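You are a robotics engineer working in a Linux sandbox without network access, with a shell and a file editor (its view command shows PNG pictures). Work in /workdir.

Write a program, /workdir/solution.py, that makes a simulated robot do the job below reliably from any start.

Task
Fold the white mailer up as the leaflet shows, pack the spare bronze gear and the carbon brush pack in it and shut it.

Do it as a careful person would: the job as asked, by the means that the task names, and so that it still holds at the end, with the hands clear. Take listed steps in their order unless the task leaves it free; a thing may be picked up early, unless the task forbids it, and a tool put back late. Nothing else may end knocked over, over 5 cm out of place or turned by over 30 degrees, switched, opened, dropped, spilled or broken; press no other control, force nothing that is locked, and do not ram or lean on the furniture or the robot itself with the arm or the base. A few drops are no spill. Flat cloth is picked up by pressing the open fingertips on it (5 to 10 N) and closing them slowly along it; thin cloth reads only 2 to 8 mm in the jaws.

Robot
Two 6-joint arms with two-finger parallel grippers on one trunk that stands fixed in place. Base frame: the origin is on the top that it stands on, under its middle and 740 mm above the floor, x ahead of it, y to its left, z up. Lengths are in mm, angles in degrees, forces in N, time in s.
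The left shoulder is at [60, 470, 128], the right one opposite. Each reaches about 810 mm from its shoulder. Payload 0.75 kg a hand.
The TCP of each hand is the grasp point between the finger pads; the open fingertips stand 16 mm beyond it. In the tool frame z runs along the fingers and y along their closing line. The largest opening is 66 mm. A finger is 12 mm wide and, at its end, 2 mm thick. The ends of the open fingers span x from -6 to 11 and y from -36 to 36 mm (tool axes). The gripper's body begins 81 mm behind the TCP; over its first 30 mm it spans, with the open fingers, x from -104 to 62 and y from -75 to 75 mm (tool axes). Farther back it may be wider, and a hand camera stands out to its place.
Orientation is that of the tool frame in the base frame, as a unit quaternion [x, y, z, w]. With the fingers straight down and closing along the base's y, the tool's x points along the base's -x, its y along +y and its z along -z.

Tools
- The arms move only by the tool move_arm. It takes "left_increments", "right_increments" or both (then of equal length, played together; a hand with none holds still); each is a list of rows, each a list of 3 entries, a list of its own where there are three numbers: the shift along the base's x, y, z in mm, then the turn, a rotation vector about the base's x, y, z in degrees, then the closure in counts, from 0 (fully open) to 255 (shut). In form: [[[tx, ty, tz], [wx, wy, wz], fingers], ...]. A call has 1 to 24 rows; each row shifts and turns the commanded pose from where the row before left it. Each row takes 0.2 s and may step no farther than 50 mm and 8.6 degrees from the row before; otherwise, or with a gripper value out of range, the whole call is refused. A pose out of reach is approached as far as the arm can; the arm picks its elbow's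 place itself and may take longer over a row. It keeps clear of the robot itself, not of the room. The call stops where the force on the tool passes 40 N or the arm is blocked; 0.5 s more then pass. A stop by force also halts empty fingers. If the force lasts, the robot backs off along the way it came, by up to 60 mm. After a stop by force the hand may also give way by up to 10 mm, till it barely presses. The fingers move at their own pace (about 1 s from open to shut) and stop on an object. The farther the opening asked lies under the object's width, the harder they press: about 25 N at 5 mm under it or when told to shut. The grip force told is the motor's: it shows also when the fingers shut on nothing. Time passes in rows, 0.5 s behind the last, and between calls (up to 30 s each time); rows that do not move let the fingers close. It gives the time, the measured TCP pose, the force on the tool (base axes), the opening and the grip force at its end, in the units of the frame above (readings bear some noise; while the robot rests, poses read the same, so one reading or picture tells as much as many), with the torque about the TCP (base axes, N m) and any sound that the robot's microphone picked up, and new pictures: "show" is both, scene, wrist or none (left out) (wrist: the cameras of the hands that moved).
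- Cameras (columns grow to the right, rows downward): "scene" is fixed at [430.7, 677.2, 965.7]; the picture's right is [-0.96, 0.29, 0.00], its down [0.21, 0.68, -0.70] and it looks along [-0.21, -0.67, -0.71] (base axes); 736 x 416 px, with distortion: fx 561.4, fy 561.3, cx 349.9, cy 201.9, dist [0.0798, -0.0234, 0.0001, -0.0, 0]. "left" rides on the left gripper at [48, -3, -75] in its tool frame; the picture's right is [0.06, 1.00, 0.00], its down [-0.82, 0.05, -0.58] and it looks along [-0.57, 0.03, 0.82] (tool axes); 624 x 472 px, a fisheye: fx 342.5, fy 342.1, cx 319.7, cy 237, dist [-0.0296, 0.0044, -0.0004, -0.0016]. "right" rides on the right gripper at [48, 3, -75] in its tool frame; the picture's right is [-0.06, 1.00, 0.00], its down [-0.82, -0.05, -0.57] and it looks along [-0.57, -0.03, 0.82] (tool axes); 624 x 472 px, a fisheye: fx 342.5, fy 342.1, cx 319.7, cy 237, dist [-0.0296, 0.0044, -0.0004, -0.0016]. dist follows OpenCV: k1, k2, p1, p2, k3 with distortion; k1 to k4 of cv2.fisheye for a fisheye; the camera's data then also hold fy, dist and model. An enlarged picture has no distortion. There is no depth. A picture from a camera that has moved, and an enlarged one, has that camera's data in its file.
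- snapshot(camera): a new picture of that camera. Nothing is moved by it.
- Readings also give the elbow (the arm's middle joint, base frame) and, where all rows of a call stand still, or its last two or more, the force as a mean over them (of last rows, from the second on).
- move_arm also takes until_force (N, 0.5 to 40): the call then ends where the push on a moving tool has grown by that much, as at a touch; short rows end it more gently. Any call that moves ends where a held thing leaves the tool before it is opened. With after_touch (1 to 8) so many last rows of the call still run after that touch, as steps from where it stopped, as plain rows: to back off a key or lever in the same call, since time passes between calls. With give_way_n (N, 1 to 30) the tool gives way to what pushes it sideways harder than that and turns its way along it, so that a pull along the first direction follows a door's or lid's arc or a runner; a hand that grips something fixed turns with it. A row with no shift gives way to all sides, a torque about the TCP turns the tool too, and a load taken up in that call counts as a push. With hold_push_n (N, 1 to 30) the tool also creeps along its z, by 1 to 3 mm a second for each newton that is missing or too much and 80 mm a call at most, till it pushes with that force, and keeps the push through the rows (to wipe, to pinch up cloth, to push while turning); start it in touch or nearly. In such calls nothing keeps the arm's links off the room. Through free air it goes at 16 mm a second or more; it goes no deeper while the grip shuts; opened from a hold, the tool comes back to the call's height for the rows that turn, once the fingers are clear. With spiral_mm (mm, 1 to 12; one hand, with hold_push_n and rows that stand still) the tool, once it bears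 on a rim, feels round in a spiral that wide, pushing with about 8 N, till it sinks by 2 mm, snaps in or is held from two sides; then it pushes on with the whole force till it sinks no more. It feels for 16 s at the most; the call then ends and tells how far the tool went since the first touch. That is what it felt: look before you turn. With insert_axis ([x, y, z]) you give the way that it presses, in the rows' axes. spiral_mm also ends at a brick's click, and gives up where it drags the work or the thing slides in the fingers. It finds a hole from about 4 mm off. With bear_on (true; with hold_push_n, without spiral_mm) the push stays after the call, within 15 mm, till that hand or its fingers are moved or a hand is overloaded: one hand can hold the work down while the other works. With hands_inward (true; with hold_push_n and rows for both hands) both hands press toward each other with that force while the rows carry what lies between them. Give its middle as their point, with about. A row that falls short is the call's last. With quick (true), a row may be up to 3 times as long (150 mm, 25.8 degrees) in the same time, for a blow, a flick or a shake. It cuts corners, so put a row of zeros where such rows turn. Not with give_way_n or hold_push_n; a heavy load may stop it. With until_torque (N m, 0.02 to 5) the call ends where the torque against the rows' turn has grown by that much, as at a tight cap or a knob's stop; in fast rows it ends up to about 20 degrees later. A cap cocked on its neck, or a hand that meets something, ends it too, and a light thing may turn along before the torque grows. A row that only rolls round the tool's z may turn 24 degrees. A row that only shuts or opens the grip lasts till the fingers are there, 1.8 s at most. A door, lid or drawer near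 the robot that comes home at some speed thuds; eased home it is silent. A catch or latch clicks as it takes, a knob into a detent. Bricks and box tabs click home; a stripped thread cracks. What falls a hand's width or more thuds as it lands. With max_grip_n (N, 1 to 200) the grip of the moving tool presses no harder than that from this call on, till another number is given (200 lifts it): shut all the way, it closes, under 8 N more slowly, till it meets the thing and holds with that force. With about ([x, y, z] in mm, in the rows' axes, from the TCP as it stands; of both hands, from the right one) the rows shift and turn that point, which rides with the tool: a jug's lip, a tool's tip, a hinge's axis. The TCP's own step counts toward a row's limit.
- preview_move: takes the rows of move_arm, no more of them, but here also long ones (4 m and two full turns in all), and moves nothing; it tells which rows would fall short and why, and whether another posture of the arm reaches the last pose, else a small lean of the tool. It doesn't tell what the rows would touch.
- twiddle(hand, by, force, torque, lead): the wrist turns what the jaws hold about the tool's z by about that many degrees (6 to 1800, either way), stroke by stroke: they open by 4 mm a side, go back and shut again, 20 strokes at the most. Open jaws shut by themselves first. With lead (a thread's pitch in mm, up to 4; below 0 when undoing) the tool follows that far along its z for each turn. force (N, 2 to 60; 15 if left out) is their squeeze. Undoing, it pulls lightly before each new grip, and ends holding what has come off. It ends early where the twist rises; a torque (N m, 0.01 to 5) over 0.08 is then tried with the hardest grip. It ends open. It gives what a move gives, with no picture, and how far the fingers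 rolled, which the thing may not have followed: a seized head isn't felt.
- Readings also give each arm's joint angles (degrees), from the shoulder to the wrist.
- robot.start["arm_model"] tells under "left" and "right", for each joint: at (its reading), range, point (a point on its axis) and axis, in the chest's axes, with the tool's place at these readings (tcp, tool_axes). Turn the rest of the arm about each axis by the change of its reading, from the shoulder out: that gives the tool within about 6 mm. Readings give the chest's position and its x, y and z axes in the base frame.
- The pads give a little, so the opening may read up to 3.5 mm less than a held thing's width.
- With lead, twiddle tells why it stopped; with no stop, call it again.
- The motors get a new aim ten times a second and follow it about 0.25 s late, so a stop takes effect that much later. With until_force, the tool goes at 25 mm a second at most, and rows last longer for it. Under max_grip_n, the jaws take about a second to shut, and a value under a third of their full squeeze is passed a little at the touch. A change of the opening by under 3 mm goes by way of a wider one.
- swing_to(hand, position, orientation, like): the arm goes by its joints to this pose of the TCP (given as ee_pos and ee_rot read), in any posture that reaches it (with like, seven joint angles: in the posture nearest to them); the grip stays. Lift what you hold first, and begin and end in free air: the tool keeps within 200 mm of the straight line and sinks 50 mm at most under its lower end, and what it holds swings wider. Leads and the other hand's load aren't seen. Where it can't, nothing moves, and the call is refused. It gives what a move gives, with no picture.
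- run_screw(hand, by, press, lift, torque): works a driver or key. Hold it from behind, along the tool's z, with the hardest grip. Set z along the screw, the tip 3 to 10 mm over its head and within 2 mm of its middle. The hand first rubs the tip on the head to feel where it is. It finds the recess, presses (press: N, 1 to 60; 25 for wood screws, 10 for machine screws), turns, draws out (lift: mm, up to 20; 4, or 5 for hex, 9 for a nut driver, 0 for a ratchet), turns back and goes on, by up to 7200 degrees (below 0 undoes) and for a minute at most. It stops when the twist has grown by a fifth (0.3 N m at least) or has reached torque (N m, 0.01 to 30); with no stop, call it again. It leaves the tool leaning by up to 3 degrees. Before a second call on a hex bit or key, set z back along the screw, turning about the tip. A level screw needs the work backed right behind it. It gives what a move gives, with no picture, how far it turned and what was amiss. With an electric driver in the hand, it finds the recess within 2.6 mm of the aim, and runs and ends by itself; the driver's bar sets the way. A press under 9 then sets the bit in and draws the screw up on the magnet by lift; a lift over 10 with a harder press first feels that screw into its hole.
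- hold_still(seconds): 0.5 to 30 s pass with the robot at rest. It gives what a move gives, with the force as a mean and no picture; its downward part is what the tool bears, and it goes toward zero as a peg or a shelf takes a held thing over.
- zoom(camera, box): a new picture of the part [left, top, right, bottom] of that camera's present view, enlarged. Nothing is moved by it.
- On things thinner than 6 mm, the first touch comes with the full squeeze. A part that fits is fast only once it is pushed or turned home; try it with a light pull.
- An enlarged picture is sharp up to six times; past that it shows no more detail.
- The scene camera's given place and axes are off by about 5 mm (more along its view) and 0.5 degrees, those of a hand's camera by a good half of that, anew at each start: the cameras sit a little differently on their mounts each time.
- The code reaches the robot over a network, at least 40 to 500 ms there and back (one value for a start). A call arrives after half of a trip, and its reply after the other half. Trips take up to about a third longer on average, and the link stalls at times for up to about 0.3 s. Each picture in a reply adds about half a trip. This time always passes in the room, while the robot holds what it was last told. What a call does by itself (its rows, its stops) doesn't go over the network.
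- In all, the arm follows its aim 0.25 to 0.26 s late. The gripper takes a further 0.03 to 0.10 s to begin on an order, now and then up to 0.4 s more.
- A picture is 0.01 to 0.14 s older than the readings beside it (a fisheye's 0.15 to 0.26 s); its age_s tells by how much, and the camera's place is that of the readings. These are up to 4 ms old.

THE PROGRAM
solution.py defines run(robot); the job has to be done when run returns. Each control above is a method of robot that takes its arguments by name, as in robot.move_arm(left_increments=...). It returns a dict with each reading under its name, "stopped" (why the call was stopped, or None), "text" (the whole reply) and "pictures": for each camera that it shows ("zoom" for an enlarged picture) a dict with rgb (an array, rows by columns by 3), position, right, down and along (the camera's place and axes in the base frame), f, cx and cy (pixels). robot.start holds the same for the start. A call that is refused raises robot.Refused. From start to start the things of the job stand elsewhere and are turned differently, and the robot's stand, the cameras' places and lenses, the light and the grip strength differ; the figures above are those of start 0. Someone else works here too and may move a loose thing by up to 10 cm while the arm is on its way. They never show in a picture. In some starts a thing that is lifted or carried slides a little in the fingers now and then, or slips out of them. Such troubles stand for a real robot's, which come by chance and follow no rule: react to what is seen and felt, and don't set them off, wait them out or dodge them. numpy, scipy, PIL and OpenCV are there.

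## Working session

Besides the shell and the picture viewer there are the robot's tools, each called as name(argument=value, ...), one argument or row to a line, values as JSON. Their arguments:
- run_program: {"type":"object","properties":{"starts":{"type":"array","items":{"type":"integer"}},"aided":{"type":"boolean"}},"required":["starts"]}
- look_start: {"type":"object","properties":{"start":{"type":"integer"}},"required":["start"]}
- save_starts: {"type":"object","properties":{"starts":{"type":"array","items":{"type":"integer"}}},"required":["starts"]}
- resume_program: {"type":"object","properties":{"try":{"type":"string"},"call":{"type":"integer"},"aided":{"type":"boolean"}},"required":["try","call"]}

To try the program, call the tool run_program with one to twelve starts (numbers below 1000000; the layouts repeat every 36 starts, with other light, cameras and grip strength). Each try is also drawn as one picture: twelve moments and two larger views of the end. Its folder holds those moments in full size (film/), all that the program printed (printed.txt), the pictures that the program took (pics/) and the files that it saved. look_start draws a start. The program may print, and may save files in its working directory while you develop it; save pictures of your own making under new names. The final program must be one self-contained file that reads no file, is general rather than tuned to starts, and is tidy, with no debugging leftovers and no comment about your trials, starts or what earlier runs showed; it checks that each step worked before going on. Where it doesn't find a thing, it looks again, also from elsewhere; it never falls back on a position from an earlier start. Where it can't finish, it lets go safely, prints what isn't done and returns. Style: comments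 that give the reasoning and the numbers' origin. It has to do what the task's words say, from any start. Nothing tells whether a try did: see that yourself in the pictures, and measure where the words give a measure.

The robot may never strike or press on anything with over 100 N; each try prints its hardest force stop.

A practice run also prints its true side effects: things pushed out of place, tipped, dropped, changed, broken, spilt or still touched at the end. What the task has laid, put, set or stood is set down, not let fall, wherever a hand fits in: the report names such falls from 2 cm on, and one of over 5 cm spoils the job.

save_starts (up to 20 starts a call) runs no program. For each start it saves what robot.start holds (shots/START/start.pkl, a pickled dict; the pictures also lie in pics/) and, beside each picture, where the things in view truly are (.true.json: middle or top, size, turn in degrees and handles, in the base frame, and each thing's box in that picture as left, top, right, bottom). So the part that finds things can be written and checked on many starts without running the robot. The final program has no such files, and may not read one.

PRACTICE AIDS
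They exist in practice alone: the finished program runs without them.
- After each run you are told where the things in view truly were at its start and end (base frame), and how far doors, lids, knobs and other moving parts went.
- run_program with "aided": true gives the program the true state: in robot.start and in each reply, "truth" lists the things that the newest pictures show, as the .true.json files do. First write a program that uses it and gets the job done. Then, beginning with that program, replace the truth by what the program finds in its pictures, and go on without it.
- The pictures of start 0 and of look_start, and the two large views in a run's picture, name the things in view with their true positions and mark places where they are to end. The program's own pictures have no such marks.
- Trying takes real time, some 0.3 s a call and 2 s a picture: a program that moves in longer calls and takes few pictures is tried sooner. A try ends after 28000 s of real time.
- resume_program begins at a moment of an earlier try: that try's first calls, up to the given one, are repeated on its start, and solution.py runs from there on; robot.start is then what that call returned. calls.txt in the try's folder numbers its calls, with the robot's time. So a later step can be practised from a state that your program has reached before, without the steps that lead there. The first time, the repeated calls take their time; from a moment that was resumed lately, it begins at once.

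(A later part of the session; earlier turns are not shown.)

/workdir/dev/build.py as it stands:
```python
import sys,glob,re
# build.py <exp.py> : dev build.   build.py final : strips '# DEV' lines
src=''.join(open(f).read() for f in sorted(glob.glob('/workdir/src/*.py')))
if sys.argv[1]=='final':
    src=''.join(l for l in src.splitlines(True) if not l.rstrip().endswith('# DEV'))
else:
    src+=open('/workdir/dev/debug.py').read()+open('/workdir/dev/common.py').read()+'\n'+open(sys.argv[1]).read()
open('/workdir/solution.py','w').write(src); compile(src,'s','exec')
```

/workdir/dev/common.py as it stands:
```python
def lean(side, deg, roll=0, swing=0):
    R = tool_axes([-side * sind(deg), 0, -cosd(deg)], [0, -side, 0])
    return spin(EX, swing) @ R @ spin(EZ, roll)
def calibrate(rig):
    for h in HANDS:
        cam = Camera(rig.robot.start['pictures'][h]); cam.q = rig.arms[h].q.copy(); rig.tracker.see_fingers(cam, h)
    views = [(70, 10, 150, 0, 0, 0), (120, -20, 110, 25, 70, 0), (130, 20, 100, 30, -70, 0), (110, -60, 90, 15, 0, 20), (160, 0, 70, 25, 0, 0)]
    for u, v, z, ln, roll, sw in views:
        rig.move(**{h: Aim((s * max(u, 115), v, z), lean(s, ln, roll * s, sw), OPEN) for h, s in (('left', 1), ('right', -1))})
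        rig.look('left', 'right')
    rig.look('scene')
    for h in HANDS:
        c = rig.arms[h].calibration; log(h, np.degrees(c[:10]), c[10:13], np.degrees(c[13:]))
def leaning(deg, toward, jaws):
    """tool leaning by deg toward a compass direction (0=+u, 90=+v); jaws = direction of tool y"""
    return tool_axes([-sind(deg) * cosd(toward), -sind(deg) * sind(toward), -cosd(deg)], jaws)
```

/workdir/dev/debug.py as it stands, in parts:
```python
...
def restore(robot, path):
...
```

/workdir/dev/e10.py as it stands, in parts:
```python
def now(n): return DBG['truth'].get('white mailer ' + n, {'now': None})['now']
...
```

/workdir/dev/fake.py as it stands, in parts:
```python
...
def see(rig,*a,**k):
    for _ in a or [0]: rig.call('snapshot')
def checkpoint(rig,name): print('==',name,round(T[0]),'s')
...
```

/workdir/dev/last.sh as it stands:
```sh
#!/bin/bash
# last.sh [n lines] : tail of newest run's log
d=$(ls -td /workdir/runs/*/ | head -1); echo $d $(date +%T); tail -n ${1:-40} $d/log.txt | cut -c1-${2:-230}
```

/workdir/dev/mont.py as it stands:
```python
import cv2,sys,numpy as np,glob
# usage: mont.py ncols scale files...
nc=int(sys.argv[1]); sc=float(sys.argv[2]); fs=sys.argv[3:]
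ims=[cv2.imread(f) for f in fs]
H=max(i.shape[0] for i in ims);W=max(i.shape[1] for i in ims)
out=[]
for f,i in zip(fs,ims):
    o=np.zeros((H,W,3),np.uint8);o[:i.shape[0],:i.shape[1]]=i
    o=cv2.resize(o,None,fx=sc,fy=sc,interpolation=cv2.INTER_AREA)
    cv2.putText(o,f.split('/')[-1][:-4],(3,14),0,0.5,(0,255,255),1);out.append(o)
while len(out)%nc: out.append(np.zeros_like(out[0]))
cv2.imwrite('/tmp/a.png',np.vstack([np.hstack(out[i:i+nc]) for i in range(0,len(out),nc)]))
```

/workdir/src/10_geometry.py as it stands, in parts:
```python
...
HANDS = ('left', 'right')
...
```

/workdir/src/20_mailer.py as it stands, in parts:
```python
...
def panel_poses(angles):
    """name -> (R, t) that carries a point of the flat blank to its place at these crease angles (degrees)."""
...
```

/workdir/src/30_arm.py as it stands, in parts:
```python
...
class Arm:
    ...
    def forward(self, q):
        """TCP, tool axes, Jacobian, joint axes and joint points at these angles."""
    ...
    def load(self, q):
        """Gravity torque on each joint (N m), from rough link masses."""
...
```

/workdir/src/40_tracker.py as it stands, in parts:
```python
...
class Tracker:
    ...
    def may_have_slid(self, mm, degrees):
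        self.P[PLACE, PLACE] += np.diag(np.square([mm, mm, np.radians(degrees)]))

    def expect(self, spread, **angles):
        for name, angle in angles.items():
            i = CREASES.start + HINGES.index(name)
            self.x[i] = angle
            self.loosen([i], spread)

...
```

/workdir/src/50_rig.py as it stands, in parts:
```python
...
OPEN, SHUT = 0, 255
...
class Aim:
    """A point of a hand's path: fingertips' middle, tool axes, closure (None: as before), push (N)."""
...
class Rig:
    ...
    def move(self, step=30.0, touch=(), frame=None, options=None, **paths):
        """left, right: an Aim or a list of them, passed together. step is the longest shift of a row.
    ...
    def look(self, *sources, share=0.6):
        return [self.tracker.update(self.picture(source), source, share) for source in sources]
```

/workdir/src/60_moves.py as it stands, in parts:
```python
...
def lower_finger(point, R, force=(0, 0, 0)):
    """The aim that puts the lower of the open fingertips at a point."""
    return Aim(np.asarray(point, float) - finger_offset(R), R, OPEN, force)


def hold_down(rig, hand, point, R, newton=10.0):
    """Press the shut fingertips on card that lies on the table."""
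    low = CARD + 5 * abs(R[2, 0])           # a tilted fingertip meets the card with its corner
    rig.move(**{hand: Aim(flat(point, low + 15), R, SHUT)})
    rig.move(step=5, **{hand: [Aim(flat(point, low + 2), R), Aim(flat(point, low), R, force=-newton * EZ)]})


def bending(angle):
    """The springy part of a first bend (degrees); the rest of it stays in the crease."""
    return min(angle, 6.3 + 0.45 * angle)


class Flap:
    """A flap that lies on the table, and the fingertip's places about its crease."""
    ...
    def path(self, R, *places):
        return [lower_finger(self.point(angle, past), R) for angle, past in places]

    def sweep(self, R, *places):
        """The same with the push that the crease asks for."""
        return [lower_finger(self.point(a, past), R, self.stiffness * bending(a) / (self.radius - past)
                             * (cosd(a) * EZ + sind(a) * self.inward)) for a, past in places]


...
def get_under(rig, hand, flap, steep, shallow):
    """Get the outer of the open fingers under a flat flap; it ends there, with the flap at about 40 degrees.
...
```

```bash
cd /workdir; ls runs/025_start32 runs/025_start32/pics; cat runs/025_start32/log.txt | cut -c1-230 | head -70; ls start0/pics; cat dev/fake.py
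```

```text
runs/025_start32:
calls.txt
ck_a.pkl
ck_b.pkl
ck_c.pkl
film
film.png
log.txt
m021_right.jpg
m029_right.jpg
m040_right.jpg
pics
printed.txt
rec.pkl
solution.py

runs/025_start32/pics:
021_scene.json
021_scene.png
027_right.json
027_right.png
037_right.json
037_right.png
042_scene.json
042_scene.png
043_zoom.json
043_zoom.png
050_right.json
050_right.png
060_zoom.json
060_zoom.png
063_zoom.json
063_zoom.png
064_right.json
064_right.png
#17 24s/6 R[-37.1 -79.4  37.3] e[-0.4  1.  -2.4] F[-14  13  -1] L[13.8 33.8 29.2] e[-1.2  0.8 -0.8] F[8 4 1] | M(247,25,2) y93 t0
#18 24s/7 L[16.1 33.6 16.9] e[ 1.1  0.6 -1.1] F[-1 -1  5] | M(247,25,2) y93 t0
#19 27s/10 L[17.5 33.   1.9] e[ 2.5  0.  -1.1] F[-1 -1 15] | M(247,25,2) y93 t0
#20 27s/12 R[-35.7 -77.8  22.2] e[ 1.   0.8 -1.4] F[ 1 -1  4] | M(247,25,2) y93 t0
#21 match right 125/143 ok (250.5,27.5) y92.8 sd[1.4 1.3]  | M(247,25,2) y93 t0
#22 29s/18 R[-35.9 -78.7   8.1] e[ 0.7 -0.1 -0.6] F[ 1 -1  4] | M(247,25,2) y93 t0
#23 32s/23 R[-37.9 -51.3  51.4] e[-1.3  1.1  2.6] F[ 6 -6 -4] | M(247,25,2) y93 t0
#24 34s/27 R[-38.4 -88.   19. ] e[-1.8 -1.9 -2.3] F[-13  13   0] | M(247,25,2) y93 t0
#25 36s/32 R[-40.4 -71.4  45.3] e[-3.8 -7.7  1.3] F[ 20 -23  -6] | M(245,24,2) y91 t1 front=25
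#26 38s/35 R[-36.7 -23.4  69.2] e[-0.1 -1.4  6.1] F[ 12 -18  -1] | M(244,24,2) y91 t0 front=86
#27 39s/39 R[-33.5  13.3  55.2] e[3.1 6.2 2.6] F[ 14 -15  -1] | M(244,24,2) y91 t0 front=134
#28 41s/42 R[-36.  -75.6  73.9] e[0.7 0.9 1.4] F[-16  15  -1] | M(244,24,2) y91 t0 front=67
#29 match right 78/123 ok (250.0,28.1) y91.3 sd[1.6 1.6] front=66~6 | M(244,24,2) y91 t0 front=67
== checkpoint a call 29
#30 44s/49 R[-113.4  -72.5   22.1] e[-0.4 -0.6  2.3] F[  7 -11  -5] | M(244,24,2) y91 t0 front=67
#31 46s/53 R[-102.8  -41.7   35.8] e[-3.3 -6.6 -0.3] F[  6 -13  -6] | M(244,24,2) y91 t0 front=89 fe-=22
#32 47s/56 R[-75.8 -47.7  38.2] e[ -6.6 -16.8   0.2] F[-9  2  2] | M(244,24,2) y91 t0 front=96 fe-=26
#34 see zoom | M(244,24,2) y91 t0 front=96 fe-=25
#35 49s/62 R[-129.4  -28.9   49.1] e[0.3 0.4 0.5] F[ 7 -9 -6] | M(241,22,2) y88 t0 front=67 fe-=9
#36 52s/67 L[14.5 31.9 21.7] e[-0.5 -1.1 -0.3] F[-3 -1 -7] R[-173.6   25.3   50.3] e[1.6 0.3 1.7] F[-4  2 -3] | M(241,25,2) y88 t0 front=67 fe-=9
#37 53s/68 L[61.9 15.8 17.3] e[-0.1  0.8 -0.7] F[-8 -3 -7] | M(241,25,2) y88 t0 front=67 fe-=9
#38 55s/72 L[63.6 15.6  2. ] e[ 1.6  0.6 -1. ] F[ 0  0 19] | M(241,25,2) y88 t0 front=67 fe-=9
== checkpoint b call 38
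#39 56s/74 R[-174.4   24.6   23. ] e[ 0.4 -0.4  0.4] F[ 0 -1  4] | M(241,25,2) y88 t0 front=67 fe-=9
#40 match right 13/105 BAD (248.5,26.6) y90.5 sd[2.2 2.2] front=65~6 fe-=55~8 | M(241,25,2) y88 t0 front=67 fe-=9
#41 58s/79 R[-175.3   25.3    8.2] e[-0.5  0.3  0.6] F[-1  0 13] | M(241,25,2) y88 t0 front=67 fe-=9
#42 61s/84 R[-163.3   21.7   42.7] e[-13.9  -3.3  -3.7] F[-24   9   7] | M(242,26,2) y89 t0 front=67 fe-=9 t-=12 i-=24
#43 62s/88 R[-182.7   25.8   19.2] e[-0.7  0.8 -1.6] F[-1 -1  5] | M(242,26,2) y89 t0 front=67 fe-=9 t-=-1 i-=6
#44 65s/92 R[-160.3   23.8   42.6] e[-0.4 -1.2  0.3] F[-1 -2 -8] | M(242,26,2) y89 t0 front=64 fe-=10 o-=6 t-=9 i-=17
#45 66s/96 R[-127.3    5.4   76.2] e[-1.8  0.4 -3.3] F[-9  7 -2] | M(244,27,2) y90 t0 front=50 fe-=18 o-=14 t-=36 i-=24
#46 68s/101 R[-75.9   5.4  96.7] e[-0.2  0.4  0.4] F[-8  6 -1] | M(244,27,2) y90 t0 front=51 fe-=9 t-=37 i-=8
#47 70s/103 R[-28.9   5.3  89.9] e[0.4 0.3 0.8] F[-9  4  1] | M(244,27,2) y90 t0 front=51 fe-=9 t-=37
#48 see zoom | M(244,27,2) y90 t0 front=51 fe-=9 t-=37
#49 72s/108 R[-165.7    4.8  105.1] e[-0.4 -0.2  0.5] F[ 8 -7 -3] | M(244,27,2) y90 t0 front=51 fe-=9 t-=37 i-=8
#50 see zoom | M(244,27,2) y90 t0 front=51 fe-=9 t-=37 i-=8
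#51 see right | M(244,27,2) y90 t0 front=51 fe-=9 t-=37 i-=8
== checkpoint c call 51
000_left.json
000_left.png
000_right.json
000_right.png
000_scene.json
000_scene.png
# kinematic stand-in for the robot + clearance report.  usage: python3 dev/fake.py  (runs /workdir/solution.py)
import os,sys,pickle
os.chdir('/tmp'); open('log.txt','w').close()
exec(open('/workdir/solution.py').read())
from scipy.spatial import cKDTree
def boxpts(lo,hi,d=7):
    g=[np.linspace(a,b,max(2,int((b-a)/d)+1)) for a,b in zip(lo,hi)]
    P=np.stack(np.meshgrid(*g),-1).reshape(-1,3); return P[((P==lo)|(P==hi)).any(1)]
def finger(w,s):
    P=[]
    for b in np.r_[0:20:2.5,20:80:5]:
        yi=w/2+.087*b; yo=w/2+np.interp(b,[0,50,80],[1.5,21,25]); x0,x1=np.interp(b,[0,65],[-3,-25]),np.interp(b,[0,65],[8,30])
        P+=[(x,s*y,14.5-b) for x in np.linspace(x0,x1,4) for y in (yi,yo)]
    return np.array(P)
BODY=dict(rail=boxpts((-20,-76,-102),(20,76,-72)),cam=boxpts((35,-15,-95),(62,15,-70)),d405=boxpts((-110,-22,-130),(-55,22,-85)),wrist=boxpts((-35,-35,-215),(35,35,-102),12))
def cloud(arm,q,w):
    tip,R=arm.pose(q); p=tip-R@TIP
    parts={k:p+v@R.T for k,v in dict(BODY,fp=finger(w,1),fm=finger(w,-1)).items()}
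    return parts
def paneldist(P,name,pose):
    R,t=pose; L=(P-t)@R; out=PANELS[name][3].astype(np.float32); dz=np.abs(L[:,2]-1.5)-1.5
    best=99
    for i in np.where(dz<8)[0]:
        d=-cv2.pointPolygonTest(out,(float(L[i,0]),float(L[i,1])),True)
        best=min(best,np.hypot(max(d,0),max(dz[i],0)) if (d>0 or dz[i]>0) else max(d,dz[i]))
    return best
class Fake:
    class Refused(Exception): pass
    def __init__(s): s.start=pickle.load(open(f'/workdir/shots/{int(sys.argv[1]) if len(sys.argv)>1 else 32}/start.pkl','rb')); s.start['truth']=[]
T=[0]; seen=set()
_row=Arm.row
def row(self,q,grip):
    self.trace=getattr(self,'trace',[])+[(q,grip)]; return _row(self,q,grip)
Arm.row=row
def call(rig,tool,**kw):
    DBG['calls']+=1; DBG['clock']=T[0]
    if tool=='move_arm':
        n=max(len(getattr(a,'trace',[])) for a in rig.arms.values()); T[0]+=.2*n+.9; worst={}
        M,o=rig.tracker.frame(); poses={k:(M@R,M@t+o) for k,(R,t) in panel_poses(rig.tracker.angles()).items()}
        def note(k,d,lim):
            if d<lim: worst[k]=min(worst.get(k,99),d)
        for i in range(n):
            C={}
            for h,a in rig.arms.items():
                tr=getattr(a,'trace',[]); q,g=tr[i] if tr else (a.q,a.grip)
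                if tr:
                    note(h[0]+' jointstep',-np.degrees(abs(q-a.q).max()),-16); note(h[0]+' J5',abs(np.degrees(q[4])),10)
                    note(h[0]+' J3',np.degrees(q[2]),25)
                a.q=q; a.width=66*(1-g/255); C[h]=cloud(a,q,a.width)
                for k,P in C[h].items():
                    if not tr and i: continue
                    if k[0]!='f': note(f'{h[0]} {k}-table',P[:,2].min(),20)
                    note(f'{h[0]} {k}-mast',(np.hypot(P[:,0],P[:,1])-np.where(P[:,2]<70,45,25)).min(),15)
                    if k[0]!='f' or os.environ.get('FING'):
                        for nm in PANELS: note(f'{h[0]} {k}-{abbr(nm)}',paneldist(P,nm,poses[nm]),6 if k[0]!='f' else 1)
            note('hands',cKDTree(np.vstack(list(C['left'].values()))).query(np.vstack(list(C['right'].values())))[0].min(),20)
        for a in rig.arms.values(): a.trace=[]
        if worst: print(f"#{DBG['calls']} {DBG.get('stage','')}",', '.join(f'{k} {v:.0f}' for k,v in worst.items()))
    else: T[0]+=.5
    rig.reply={'stopped':None,'text':''}; return rig.reply
Rig.call=call; Arm.trim=lambda s,g:None
Rig.look=lambda rig,*s,**k:[rig.call('snapshot') is not None for _ in s]
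def see(rig,*a,**k):
    for _ in a or [0]: rig.call('snapshot')
def checkpoint(rig,name): print('==',name,round(T[0]),'s')
run(Fake()); print('time',round(T[0])); 
l=open('log.txt').read()
if 'Traceback' in l or 'Trouble' in l or 'Error' in l: print(l[-500:])
```

```bash
cd /workdir; python3 dev/mont.py 2 1 runs/025_start32/pics/043_zoom.png runs/025_start32/pics/060_zoom.png runs/025_start32/pics/063_zoom.png runs/025_start32/pics/064_right.png; python3 - <<'E'
import json
d=json.load(open('/workdir/shots/32/pics/000_scene.true.json')) if __import__('os').path.exists('/workdir/shots/32/pics/000_scene.true.json') else None
if d is None:
    import glob; print(glob.glob('/workdir/shots/32/*')); print(glob.glob('/workdir/shots/32/*/*'))
else:
    for t in (d if isinstance(d,list) else d.get('things',d)): print(str(t)[:420])
E
```

```text
{'name': 'white mailer', 'centre': [247.0, 25.0, 2.0], 'size': [166.0, 98.0, 3.0], 'yaw': 93.0, 'tilt': 0, 'foot_top_z': [0.0, 3.0], 'box': [338, 203, 392, 248]}
{'name': 'spare bronze gear', 'centre': [277.0, -340.0, 8.0], 'size': [48.0, 48.0, 16.0], 'yaw': -72.0, 'tilt': 0, 'foot_top_z': [0.0, 16.0], 'box': [283, 292, 301, 309]}
{'name': 'white mailer inside', 'top': [243.0, 25.0, 3.0], 'size': [122.0, 71.0], 'yaw': 93.0}
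{'name': 'carbon brush pack', 'centre': [60.0, -215.0, 9.0], 'size': [52.0, 36.0, 17.0], 'yaw': 138.0, 'tilt': 0, 'foot_top_z': [0.0, 17.0], 'box': [265, 229, 277, 245]}
{'name': 'white mailer front wall', 'centre': [325.0, 29.0, 2.0], 'moves': 'turns', 'axis': [0.05, -1.0, 0.0], 'pivot': [296.0, 28.0, 2.0], 'now': 0.0, 'shut_open': [90.0, 0.0], 'box': [362, 217, 406, 256]}
{'name': 'white mailer left front ear', 'centre': [329.0, -72.0, 2.0], 'handles': [[326.0, -88.0, 2.0]], 'moves': 'turns', 'axis': [-1.0, -0.05, 0.0], 'pivot': [330.0, -51.0, 2.0], 'now': -0.0, 'shut_open': [90.0, 0.0], 'box': [355, 248, 377, 262]}
{'name': 'white mailer left outer wall', 'centre': [253.0, -87.0, 2.0], 'moves': 'turns', 'axis': [-1.0, -0.05, 0.0], 'pivot': [251.0, -58.0, 2.0], 'now': -0.0, 'shut_open': [90.0, 0.0], 'box': [325, 232, 361, 260]}
{'name': 'white mailer left wall top', 'centre': [254.0, -119.0, 2.0], 'moves': 'turns', 'axis': [-1.0, -0.05, 0.0], 'pivot': [254.0, -116.0, 2.0], 'now': -0.0, 'shut_open': [90.0, 0.0], 'box': [325, 244, 349, 260]}
{'name': 'white mailer back wall', 'centre': [169.0, 22.0, 2.0], 'moves': 'turns', 'axis': [-0.05, 1.0, 0.0], 'pivot': [198.0, 23.0, 2.0], 'now': -0.0, 'shut_open': [90.0, 0.0], 'box': [324, 195, 368, 232]}
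{'name': 'white mailer left back ear', 'centre': [176.0, -79.0, 2.0], 'handles': [[180.0, -95.0, 2.0]], 'moves': 'turns', 'axis': [-1.0, -0.05, 0.0], 'pivot': [172.0, -58.0, 2.0], 'now': 0.0, 'shut_open': [90.0, 0.0], 'box': [320, 224, 337, 240]}
{'name': 'white mailer left inner wall', 'centre': [256.0, -151.0, 2.0], 'handles': [[257.0, -172.0, 2.0]], 'moves': 'turns', 'axis': [-1.0, -0.05, 0.0], 'pivot': [254.0, -123.0, 2.0], 'now': -0.0, 'shut_open': [90.0, 0.0], 'box': [314, 245, 348, 271]}
{'name': 'white mailer right front ear', 'centre': [319.0, 130.0, 2.0], 'handles': [[314.0, 146.0, 2.0]], 'moves': 'turns', 'axis': [1.0, 0.05, 0.0], 'pivot': [322.0, 109.0, 2.0], 'now': -0.0, 'shut_open': [90.0, 0.0], 'box': [392, 210, 410, 225]}
{'name': 'white mailer right outer wall', 'centre': [242.0, 138.0, 2.0], 'moves': 'turns', 'axis': [1.0, 0.05, 0.0], 'pivot': [243.0, 109.0, 2.0], 'now': -0.0, 'shut_open': [90.0, 0.0], 'box': [369, 193, 403, 216]}
{'name': 'white mailer right back ear', 'centre': [166.0, 123.0, 2.0], 'handles': [[169.0, 139.0, 2.0]], 'moves': 'turns', 'axis': [1.0, 0.05, 0.0], 'pivot': [165.0, 101.0, 2.0], 'now': 0.0, 'shut_open': [90.0, 0.0], 'box': [360, 192, 374, 203]}
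{'name': 'white mailer right wall top', 'centre': [240.0, 170.0, 2.0], 'moves': 'turns', 'axis': [1.0, 0.05, 0.0], 'pivot': [241.0, 166.0, 2.0], 'now': -0.0, 'shut_open': [90.0, 0.0], 'box': [379, 192, 402, 205]}
{'name': 'white mailer lid', 'centre': [93.0, 18.0, 2.0], 'moves': 'turns', 'axis': [-0.05, 1.0, 0.0], 'pivot': [140.0, 20.0, 2.0], 'now': -0.0, 'shut_open': [90.0, 0.0], 'box': [320, 185, 352, 222]}
```

View /tmp/a.png

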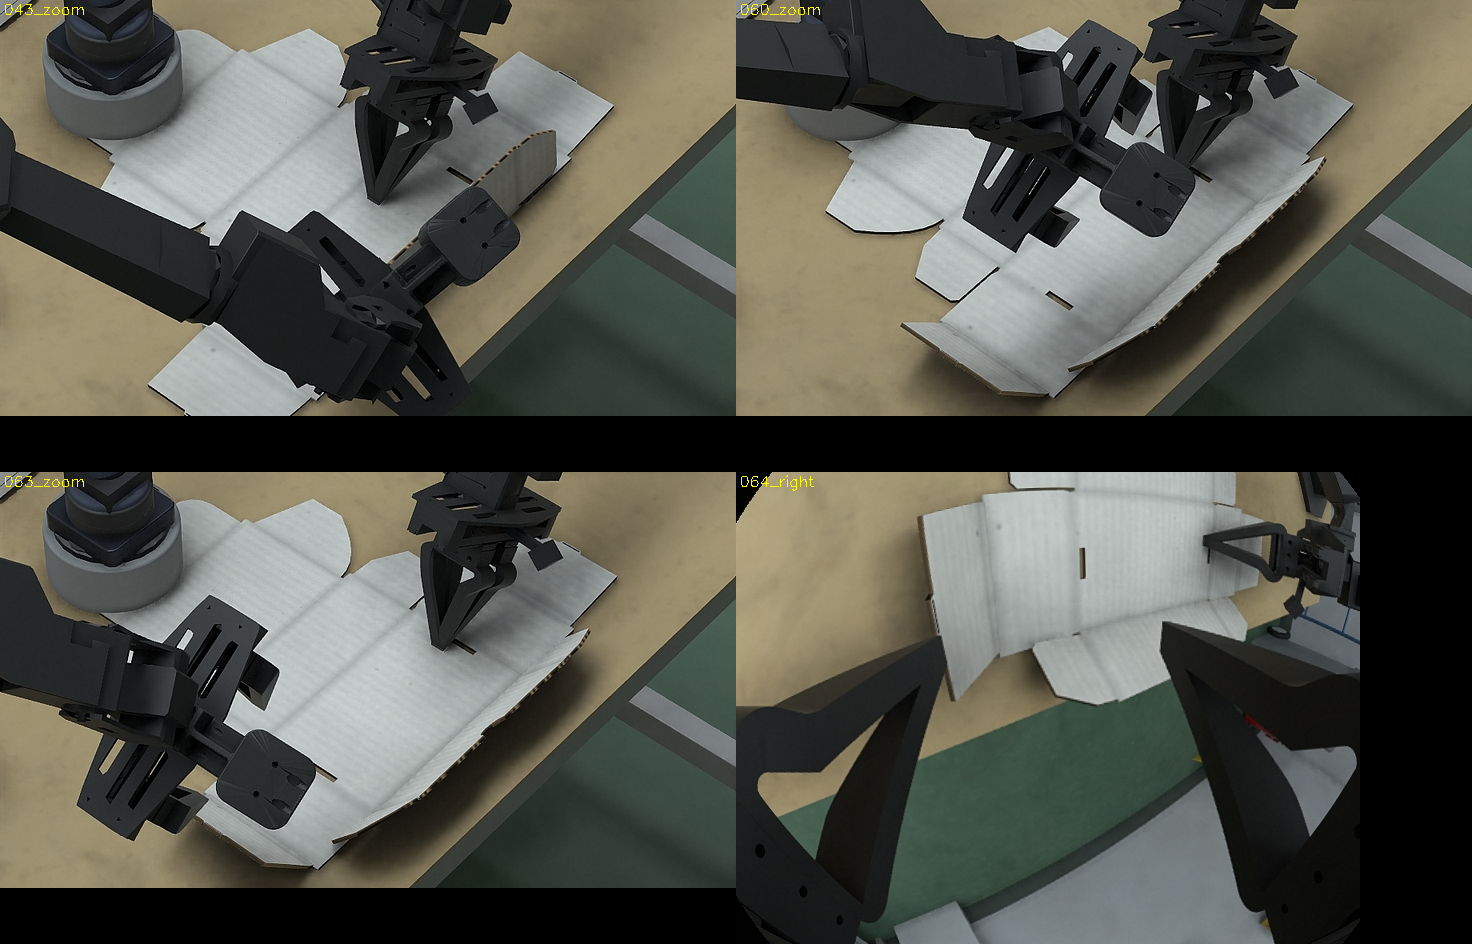

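```bash
cd /workdir
cat > dev/e11.py <<'E'
@guarded
def run(robot):
    rig = restore(robot, '/workdir/runs/025_start32/ck_a.pkl'); tr = rig.tracker
    L = lean(1, 33, 90); F2 = lean(-1, 12, 0, 33)
    f = Flap((-42, -106.2), (0, 1), 57.2, 2.0)
    rig.move(right=f.path(F2, (45, -20), (45, 12), (65, 12)) + f.sweep(F2, (90, 12), (110, 12), (130, 12)), step=18, touch=HANDS)
    rig.move(right=f.sweep(F2, (145, 12), (160, 12)), step=12, touch=HANDS)
    rig.move(right=f.sweep(F2, (172, 12)), step=6, touch=HANDS)
    see(rig, 'zoom')
    rig.move(right=f.path(F2, *[(a, 12) for a in (150, 125, 100, 75, 60)], (60, -20)), step=25)
    w = now('front wall') or 88
    tr.expect(3, front=w); tr.may_have_slid(2, 1); rig.look('right')
    checkpoint(rig, 'a')
    E = leaning(38, 205, (0, 1, 0))
    def ear(e, d=38, h=9, off=4, k=0):
        R, t = panel_poses({'front': min(w, 90), 'front ear-': e})['front ear-']
        return Aim(R @ np.array([-80 - d, -49 - h, -off]) + t, E, SHUT, R[:, 2] * k * bending(e) / d)
    rig.move(right=[Aim((-120, -85, 70), E, SHUT), ear(0, off=16)], step=25)
    for es in ((0, 15, 30), (45, 60), (75, 90), (105, 120), (135,)):
        rig.move(right=[ear(e, k=2.6) for e in es], step=9, touch=HANDS)
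    see(rig, 'zoom')
    rig.move(right=[ear(100), ear(70), ear(45, 45, 20), ear(45, 65, 45)], step=25)
    see(rig, 'zoom', 'right')
    checkpoint(rig, 'b')
E
python3 dev/build.py dev/e11.py; python3 dev/fake.py | head -30
```

```text
#30  hands 19
#31  hands 19
#32  r rail-front 1
EXC
time 8
 12.2 -2.1] F[-16  15  -1] | M(244,24,2) y91 t0 front=67
#31 2s/0 R[-36.9  26.3  29.6] e[-0.3  5.8 -4.8] F[-16  15  -1] | M(244,24,2) y91 t0 front=67
#32 4s/0 R[-38.6  24.5  19.5] e[-2.   1.7 -5.7] F[-16  15  -1] | M(244,24,2) y91 t0 front=67
#34 6s/0 R[-36.6 -60.5  85.8] e[-0. -0.  0.] F[-16  15  -1] | M(244,24,2) y91 t0 front=67
Traceback (most recent call last):
  File "<string>", line 837, in run
  File "<string>", line 867, in run
NameError: name 'now' is not defined. Did you mean: 'row'?
```

```bash
cd /workdir; grep -n "def now" dev/*.py; sed -n 1p dev/e10.py >> dev/common.py; tail -2 dev/common.py; python3 dev/build.py dev/e11.py; python3 dev/fake.py | head -30
```

```text
dev/e10.py:1:def now(n): return DBG['truth'].get('white mailer ' + n, {'now': None})['now']
    return tool_axes([-sind(deg) * cosd(toward), -sind(deg) * sind(toward), -cosd(deg)], jaws)
def now(n): return DBG['truth'].get('white mailer ' + n, {'now': None})['now']
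#30  hands 19
#31  hands 19
#32  r rail-front 1
== a 9 s
== b 24 s
time 24
```

resume_program(
  try="025_start32",
  call=29,
  aided=true,
)

```text
start 32: the program ran to its end; ended at 62 s after 17 calls; force stops 1, the hardest at 40 N; side effects: none; picture: runs/026_start32/film.png
truly, at the start (base frame, mm): white mailer middle [247.0, 25.0, 2.0], turned 93.0 degrees; spare bronze gear middle [277.0, -340.0, 8.0], turned -72.0 degrees; white mailer inside top [243.0, 25.0, 3.0], turned 93.0 degrees; carbon brush pack middle [60.0, -215.0, 9.0], turned 138.0 degrees; white mailer front wall middle [325.0, 29.0, 2.0], turned to 0.0 degrees (shut 90.0, open 0.0); white mailer left front ear middle [329.0, -72.0, 2.0], turned to -0.0 degrees (shut 90.0, open 0.0); white mailer left outer wall middle [253.0, -87.0, 2.0], turned to -0.0 degrees (shut 90.0, open 0.0); white mailer left wall top middle [254.0, -119.0, 2.0], turned to -0.0 degrees (shut 90.0, open 0.0); white mailer back wall middle [169.0, 22.0, 2.0], turned to -0.0 degrees (shut 90.0, open 0.0); white mailer left back ear middle [176.0, -79.0, 2.0], turned to 0.0 degrees (shut 90.0, open 0.0); white mailer left inner wall middle [256.0, -151.0, 2.0], turned to -0.0 degrees (shut 90.0, open 0.0); white mailer right front ear middle [319.0, 130.0, 2.0], turned to -0.0 degrees (shut 90.0, open 0.0); white mailer right outer wall middle [242.0, 138.0, 2.0], turned to -0.0 degrees (shut 90.0, open 0.0); white mailer right back ear middle [166.0, 123.0, 2.0], turned to 0.0 degrees (shut 90.0, open 0.0); white mailer right wall top middle [240.0, 170.0, 2.0], turned to -0.0 degrees (shut 90.0, open 0.0); white mailer lid middle [93.0, 18.0, 2.0], turned to -0.0 degrees (shut 90.0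, open 0.0)
truly, at the end (base frame, mm): white mailer middle [209.0, 63.0, 2.0], turned 107.0 degrees; spare bronze gear middle [277.0, -340.0, 8.0], turned -72.0 degrees; white mailer inside top [205.0, 62.0, 3.0], turned 107.0 degrees; carbon brush pack middle [60.0, -215.0, 9.0], turned 138.0 degrees; white mailer front wall middle [260.0, 79.0, 30.0], turned to 80.8 degrees (shut 90.0, open 0.0); white mailer left inner wall middle [260.0, -106.0, 2.0], turned to -0.0 degrees (shut 90.0, open 0.0); white mailer back wall middle [134.0, 41.0, 2.0], turned to 0.1 degrees (shut 90.0, open 0.0); white mailer left wall top middle [251.0, -75.0, 2.0], turned to 1.2 degrees (shut 90.0, open 0.0); white mailer left outer wall middle [241.0, -44.0, 2.0], turned to -0.1 degrees (shut 90.0, open 0.0); white mailer left front ear middle [288.0, -19.0, 29.0], turned to 3.9 degrees (shut 90.0, open 0.0); white mailer left back ear middle [165.0, -56.0, 2.0], turned to 0.1 degrees (shut 90.0, open 0.0); white mailer right outer wall middle [176.0, 171.0, 2.0], turned to 0.1 degrees (shut 90.0, open 0.0); white mailer right front ear middle [240.0, 176.0, 27.0], turned to -24.9 degrees (shut 90.0, open 0.0); white mailer right back ear middle [106.0, 138.0, 2.0], turned to 0.2 degrees (shut 90.0, open 0.0); white mailer lid middle [61.0, 19.0, 2.0], turned to -0.0 degrees (shut 90.0, open 0.0); white mailer right wall top middle [167.0, 202.0, 2.0], turned to 0.0 degrees (shut 90.0, open 0.0)
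truly, parts that move: white mailer front wall turns from 90 (shut) to 0 (open) degrees: 0 at the start, 0 to 151.5 on the way, 80.8 at the end; white mailer left front ear turns from 90 (shut) to 0 (open) degrees: -0 at the start, -42.5 to 22.6 on the way, 3.9 at the end; white mailer left outer wall turns from 90 (shut) to 0 (open) degrees: -0 at the start, -0.1 to 0.3 on the way, -0.1 at the end; white mailer left wall top turns from 90 (shut) to 0 (open) degrees: -0 at the start, -0 to 1.6 on the way, 1.2 at the end; white mailer back wall turns from 90 (shut) to 0 (open) degrees: -0 at the start, -0 to 3.2 on the way, 0.1 at the end; white mailer left back ear turns from 90 (shut) to 0 (open) degrees: 0 at the start, 0 to 0.2 on the way, 0.1 at the end; white mailer left inner wall turns from 90 (shut) to 0 (open) degrees: -0 at the start, -0 to -0 on the way, -0 at the end; white mailer right front ear turns from 90 (shut) to 0 (open) degrees: -0 at the start, -42.5 to -0 on the way, -24.9 at the end
```

```bash
cd /workdir; dev/last.sh 30; python3 dev/mont.py 2 1 runs/026_start32/pics/*zoom.png
```

```text
/workdir/runs/026_start32/ 12:10:13
#30 44s/35 R[-36.    9.7  56.1] e[0.7 2.6 2.5] F[ 16 -14  -2] | M(244,24,2) y91 t0 front=131
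#31 45s/38 R[-35.8  15.1  49.3] e[ 0.8 -5.4 14.9] F[ 1 -6 22] w64.3 | M(244,24,2) y91 t0 front=142 fe-=-12 fe+=-12
#32 46s/39 R[-35.3  17.7  43.8] e[ 1.3 -5.2 18.6] F[-1 -3 30] w63.4 | M(244,24,2) y91 t0 front=150 fe-=-35 fe+=-35
#34 see zoom | M(244,24,2) y91 t0 front=152 fe-=-42 fe+=-42
#35 48s/46 R[-36.1 -61.2  87.2] e[ 0.5 -0.7  1.4] F[-15  14  -2] | M(244,24,2) y91 t0 front=81 fe-=-29 fe+=-29
#36 match right 110/160 ok (249.4,26.9) y90.8 sd[1.6 1.4] front=82~1 | M(244,24,2) y91 t0 front=81 fe-=-29 fe+=-29
== checkpoint a call 36
#37 51s/53 R[-118.2  -90.    29.9] e[ -0.2 -22.2  22.3] F[-3 -7 22] | M(246,25,4) y92 t3 front=54 fe-=-25 back=3 fe+=-24
#38 53s/57 R[-122.4  -68.    38.1] e[ -6.8 -31.6  25.4] F[ -7 -13  17] | M(246,26,2) y92 t0 front=71 fe+=-19
#39 54s/59 R[-122.1  -65.9   38.8] e[-18.3 -45.2  23.5] F[-20 -11  20] | M(246,26,2) y92 t0 front=72 fe-=2 fe+=-22
   ! stopped in row 3 (right hand): the force on the tool passed its limit at 40 N (the readings are from after the stop); the commanded pose is now the measured one
#40 55s/62 R[-119.7  -70.6   37.9] e[0. 0. 0.] F[ 3 -4 -1] | M(245,27,2) y93 t0 front=75 fe-=-5 fe+=-25
#41 58s/67 R[-63.9 -31.7  40.5] e[  1.8 -16.4  24.3] F[-21  10  20] w1.6 | M(211,64,2) y109 t0 front=97 fe-=23 t-=2 fe+=-25
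#42 59s/69 R[-59.3 -43.8  40.5] e[ -2.3 -23.7  25.1] F[-21  10  20] w1.3 | M(217,64,2) y113 t0 front=97 fe-=22 t-=1 fe+=-25
#43 see zoom | M(217,64,2) y113 t0 front=97 fe-=22 t-=1 fe+=-25
#44 61s/73 R[-128.1  -13.7   61.4] e[1.8 1.2 8.6] F[ 8 -8 -5] | M(209,63,2) y107 t0 front=81 fe-=4 t-=1 fe+=-25
#45 see zoom | M(209,63,2) y107 t0 front=81 fe-=4 t-=1 fe+=-25
#46 see right | M(209,63,2) y107 t0 front=81 fe-=4 t-=1 fe+=-25
== checkpoint b call 46
```

View /tmp/a.png

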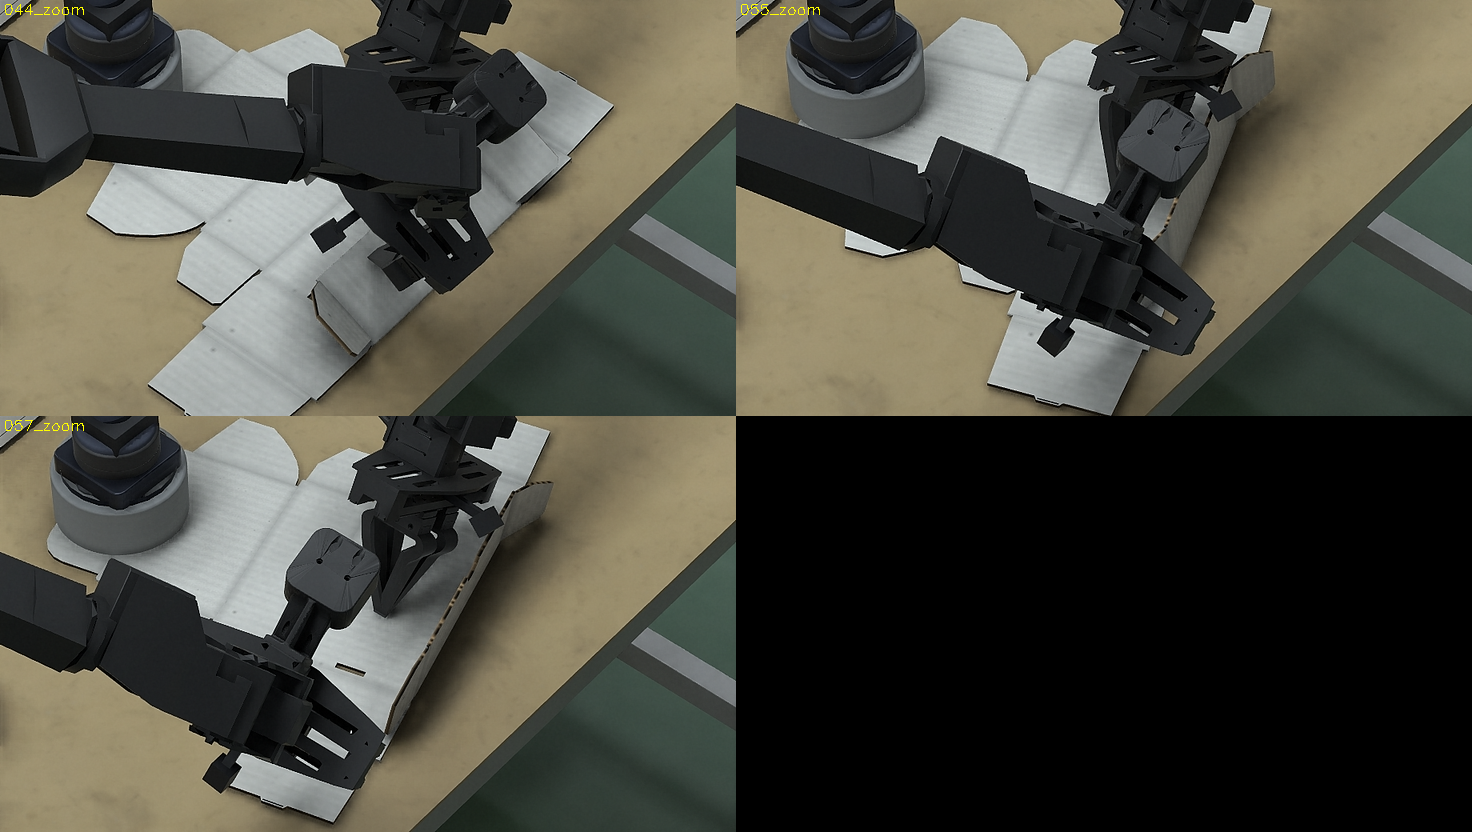

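```bash
cd /workdir
cat > dev/e12.py <<'E'
def A(n): return now(n) or 0
@guarded
def run(robot):
    rig = restore(robot, '/workdir/runs/025_start32/ck_a.pkl'); tr = rig.tracker
    L = lean(1, 33, 90)
    E = leaning(38, 205, (0, 1, 0))
    def ear(e, d=39, h=9, off=4, k=0, w=70):
        R, t = panel_poses({'front': w, 'front ear-': e})['front ear-']
        return Aim(R @ np.array([-80 - d, -49 - h, -off]) + t, E, SHUT, R[:, 2] * k * bending(e) / d)
    rig.move(right=[Aim((-135, -100, 70), E, SHUT), Aim((-130, -85, 16), E), ear(0, off=12, h=12)], step=25)
    for es in ((0, 15, 30), (45, 60), (75, 90), (105, 120), (135,)):
        rig.move(right=[ear(e, k=2.) for e in es], step=9, touch=HANDS)
    see(rig, 'zoom')
    rig.move(right=[ear(100), ear(70), ear(45, 45, 15), ear(45, 65, 45)], step=25)
    tr.expect(5, **{'front ear-': A('left front ear')})
    S1, S2 = lean(-1, 15, 90), lean(-1, 33, 90)
    rig.move(left=Aim((15, 33, 22), L), right=lower_finger((-207, 25, 40), S1)); hold_down(rig, 'left', (62, 15), L, 14)
    checkpoint(rig, 'b')
    if A('left front ear') < 35: return
    f = Flap((-202.7, 22), (1, 0), 54.6, 1.)
    get_under(rig, 'right', f, S1, S2)
    def inner(o, H, rho, off=0):
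        P, t = panel_poses({'outer-': o, 'top-': H / 2, 'inner-': H / 2})['inner-']
        return P @ np.array([-148.1 - rho, 15, -off]) + t
    for p in (((20, 28), (32, 33)), ((45, 38), (58, 42)), ((70, 46),)):
        rig.move(right=[lower_finger(inner(o, H, 46), S2) for o, H in p], step=12, touch=HANDS)
    rig.move(right=[lower_finger(inner(*a), S2) for a in ((45, 30, 46), (25, 18, 46), (20, 15, 46, 12))], step=25)
    o, H = A('left outer wall'), A('left wall top') + A('left inner wall')
    see(rig, 'zoom'); checkpoint(rig, 'c')
    S3 = lean(-1, 33, 90); g = Flap((-141.3, 10), (1, 0), 58, 2.)
    rig.move(right=[lower_finger(inner(o, H, 0, 14), S3)] + g.path(S3, (o - 8, 6)), step=14, touch=HANDS)
    for a in ((o + 10, o + 25), (75, 90), (105,)):
        rig.move(right=g.sweep(S3, *[(x, 6) for x in a]), step=12, touch=HANDS)
    see(rig, 'zoom')
    rig.move(right=g.path(S3, (80, 6), (55, 6), (35, 0), (35, -30)), step=25)
    see(rig, 'zoom', 'right'); checkpoint(rig, 'd')
E
python3 dev/build.py dev/e12.py; python3 dev/fake.py | head -30
```

```text
#30  r jointstep -17
== b 21 s
time 21
```

resume_program(
  try="025_start32",
  call=29,
  aided=true,
)

```text
start 32: the program ran to its end; ended at 85 s after 31 calls; force stops 1, the hardest at 40 N; side effects: spares box is still touched; picture: runs/027_start32/film.png
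truly, at the start (base frame, mm): white mailer middle [247.0, 25.0, 2.0], turned 93.0 degrees; spare bronze gear middle [277.0, -340.0, 8.0], turned -72.0 degrees; white mailer inside top [243.0, 25.0, 3.0], turned 93.0 degrees; carbon brush pack middle [60.0, -215.0, 9.0], turned 138.0 degrees; white mailer front wall middle [325.0, 29.0, 2.0], turned to 0.0 degrees (shut 90.0, open 0.0); white mailer left front ear middle [329.0, -72.0, 2.0], turned to -0.0 degrees (shut 90.0, open 0.0); white mailer left outer wall middle [253.0, -87.0, 2.0], turned to -0.0 degrees (shut 90.0, open 0.0); white mailer left wall top middle [254.0, -119.0, 2.0], turned to -0.0 degrees (shut 90.0, open 0.0); white mailer back wall middle [169.0, 22.0, 2.0], turned to -0.0 degrees (shut 90.0, open 0.0); white mailer left back ear middle [176.0, -79.0, 2.0], turned to 0.0 degrees (shut 90.0, open 0.0); white mailer left inner wall middle [256.0, -151.0, 2.0], turned to -0.0 degrees (shut 90.0, open 0.0); white mailer right front ear middle [319.0, 130.0, 2.0], turned to -0.0 degrees (shut 90.0, open 0.0); white mailer right outer wall middle [242.0, 138.0, 2.0], turned to -0.0 degrees (shut 90.0, open 0.0); white mailer right back ear middle [166.0, 123.0, 2.0], turned to 0.0 degrees (shut 90.0, open 0.0); white mailer right wall top middle [240.0, 170.0, 2.0], turned to -0.0 degrees (shut 90.0, open 0.0); white mailer lid middle [93.0, 18.0, 2.0], turned to -0.0 degrees (shut 90.0, open 0.0)
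truly, at the end (base frame, mm): white mailer middle [246.0, 29.0, 2.0], turned 92.0 degrees; spare bronze gear middle [277.0, -340.0, 8.0], turned -72.0 degrees; white mailer inside top [242.0, 29.0, 3.0], turned 92.0 degrees; carbon brush pack middle [60.0, -215.0, 9.0], turned 138.0 degrees; white mailer right outer wall middle [241.0, 141.0, 2.0], turned to 0.1 degrees (shut 90.0, open 0.0); white mailer right back ear middle [165.0, 127.0, 2.0], turned to 0.1 degrees (shut 90.0, open 0.0); white mailer right wall top middle [240.0, 174.0, 2.0], turned to -0.0 degrees (shut 90.0, open 0.0); white mailer right front ear middle [305.0, 133.0, 25.0], turned to -0.1 degrees (shut 90.0, open 0.0); white mailer left wall top middle [251.0, -116.0, 2.0], turned to -1.5 degrees (shut 90.0, open 0.0); white mailer left outer wall middle [250.0, -83.0, 2.0], turned to 0.2 degrees (shut 90.0, open 0.0); white mailer left inner wall middle [252.0, -147.0, 6.0], turned to 10.5 degrees (shut 90.0, open 0.0); white mailer left front ear middle [295.0, -55.0, 36.0], turned to 72.8 degrees (shut 90.0, open 0.0); white mailer back wall middle [168.0, 26.0, 2.0], turned to 0.0 degrees (shut 90.0, open 0.0); white mailer front wall middle [309.0, 31.0, 26.0], turned to 59.3 degrees (shut 90.0, open 0.0); white mailer right inner wall middle [239.0, 205.0, 2.0], turned to -0.0 degrees (shut 90.0, open 0.0); white mailer left back ear middle [173.0, -75.0, 2.0], turned to 0.0 degrees (shut 90.0, open 0.0)
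truly, parts that move: white mailer front wall turns from 90 (shut) to 0 (open) degrees: 0 at the start, 0 to 79.1 on the way, 59.3 at the end; white mailer left front ear turns from 90 (shut) to 0 (open) degrees: -0 at the start, -0.1 to 143.2 on the way, 72.8 at the end; white mailer left outer wall turns from 90 (shut) to 0 (open) degrees: -0 at the start, -0.1 to 0.9 on the way, 0.2 at the end; white mailer left wall top turns from 90 (shut) to 0 (open) degrees: -0 at the start, -3.5 to 7.6 on the way, -1.5 at the end; white mailer back wall turns from 90 (shut) to 0 (open) degrees: -0 at the start, -0 to 0.3 on the way, 0 at the end; white mailer left back ear turns from 90 (shut) to 0 (open) degrees: 0 at the start, 0 to 0 on the way, 0 at the end; white mailer left inner wall turns from 90 (shut) to 0 (open) degrees: -0 at the start, -0.4 to 13 on the way, 10.5 at the end; white mailer right front ear turns from 90 (shut) to 0 (open) degrees: -0 at the start, -0.1 to -0 on the way, -0.1 at the end
```

```bash
cd /workdir; dev/last.sh 40; python3 dev/mont.py 2 1 runs/027_start32/pics/*zoom.png
```

```text
/workdir/runs/027_start32/ 12:14:50
#30 44s/6 R[-119.   -66.9   13.1] e[-0.  -1.1  4.9] F[ 5 -9 -2] | M(244,24,2) y91 t0 front=67 fe-=2
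#31 46s/9 R[-114.9  -36.1   14. ] e[ 1.6  2.1 -1. ] F[  8 -11  -6] | M(244,24,2) y91 t0 front=79 fe-=33
#32 47s/12 R[-101.5  -18.6   20.6] e[2.8 4.3 0.1] F[-1 -3 -7] | M(244,24,2) y91 t0 front=72 fe-=69
#33 48s/16 R[-81.3 -11.6  23.1] e[ 4.2  3.8 -0.2] F[-8  6  2] | M(244,24,2) y91 t0 front=67 fe-=100
#34 50s/18 R[-61.2 -20.4  22. ] e[ 4.1 -2.6 -0.5] F[-9  6  3] | M(244,24,2) y91 t0 front=63 fe-=130
#35 51s/20 R[-54.9 -28.8  20.3] e[ 1.4 -6.3 -0.4] F[-8  8  2] | M(244,24,2) y91 t0 front=59 fe-=143
#37 see zoom | M(244,24,2) y91 t0 front=59 fe-=143
#38 53s/26 R[-129.3  -23.8   56.7] e[ 0.6  1.  -1.5] F[ 9 -8 -5] | M(244,24,2) y91 t0 front=59 fe-=73
#39 57s/32 L[14.5 33.1 21.7] e[-0.5  0.1 -0.3] F[-2  0 -7] R[-173.7   24.7   49.8] e[ 1.4 -0.3  1.3] F[ 1 -2 -1] | M(243,27,2) y91 t0 front=59 fe-=73
#40 58s/34 L[61.6 15.2 19. ] e[-0.4  0.2  1. ] F[-9 -4 -5] | M(243,27,2) y91 t0 front=59 fe-=73
#41 60s/37 L[63.8 15.4  1.9] e[ 1.8  0.4 -1.1] F[-1  1 15] | M(243,27,2) y91 t0 front=59 fe-=73
== checkpoint b call 41
#42 61s/38 R[-175.8   24.    20.9] e[-1.   2.  -1.7] F[1 0 4] | M(243,27,2) y91 t0 front=59 fe-=73
#43 match right 78/106 ok (248.5,30.1) y90.3 sd[1.3 1.3] front=59~1 fe-=73~5 | M(243,27,2) y91 t0 front=59 fe-=73
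#44 63s/43 R[-174.2   21.8    9.3] e[ 0.6 -0.2  1.7] F[ 0 -2 13] | M(243,27,2) y91 t0 front=59 fe-=73
#45 66s/49 R[-148.3   21.4   48.5] e[ 1.1 -0.6  1. ] F[-7  4 -1] | M(244,28,2) y91 t0 front=59 fe-=73
#46 68s/52 R[-182.4   21.9   22.1] e[-0.4 -0.1  0.1] F[0 0 2] | M(244,28,2) y91 t0 front=59 fe-=73
#47 70s/56 R[-173.3   17.2   36.5] e[-13.4  -4.8  -6.9] F[-20   3  -5] | M(245,29,2) y92 t0 front=59 fe-=73 t-=8 i-=10
#48 72s/61 R[-129.8   14.4   96.5] e[ 0.3 -0.6  0.1] F[-7  5  0] | M(245,29,2) y92 t0 front=59 fe-=73 t-=-2 i-=13
#49 74s/64 R[-80.6  15.3 120.5] e[ 0.5  0.3 -0.4] F[-8  5 -2] | M(245,29,2) y92 t0 front=59 fe-=73 t-=-2
#50 75s/66 R[-55.   15.  121.9] e[ 1.2  0.  -0.9] F[-9  5 -2] | M(245,29,2) y92 t0 front=59 fe-=73 t-=-2
#51 76s/69 R[-161.2   14.2   56.4] e[ 0.4 -0.8 -1.3] F[0 0 4] | M(245,29,2) y92 t0 front=59 fe-=73 t-=-2 i-=13
#52 see zoom | M(245,29,2) y92 t0 front=59 fe-=73 t-=-2 i-=13
== checkpoint c call 52
   ! stopped in row 7 (right hand): the force on the tool passed its limit at 40 N (the readings are from after the stop); the commanded pose is now the measured one
#53 78s/75 R[-122.6    9.6   22.9] e[0. 0. 0.] F[ 5 -2 -3] | M(246,29,2) y92 t0 front=59 fe-=73 t-=-4 i-=7
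#54 80s/77 R[-100.9    9.4   46.3] e[ 1.8 -0.6  6.2] F[ 1 -1 -7] | M(246,29,2) y92 t0 front=59 fe-=73 t-=-2 i-=10
#55 82s/81 R[-51.8  11.3  76.4] e[3.8 1.3 6.4] F[-10   5  -1] | M(246,29,2) y92 t0 front=59 fe-=73 t-=-2 i-=10
#56 83s/84 R[-39.5  11.1  73.3] e[2.7 1.1 5.1] F[-8  5  1] | M(246,29,2) y92 t0 front=59 fe-=73 t-=-2
#57 see zoom | M(246,29,2) y92 t0 front=59 fe-=73 t-=-2
#58 85s/89 R[-127.8    7.8   74.3] e[-0.1 -2.2  5.9] F[10 -6 -3] | M(246,29,2) y92 t0 front=59 fe-=73 t-=-2 i-=10
#59 see zoom | M(246,29,2) y92 t0 front=59 fe-=73 t-=-2 i-=10
#60 see right | M(246,29,2) y92 t0 front=59 fe-=73 t-=-2 i-=10
== checkpoint d call 60
```

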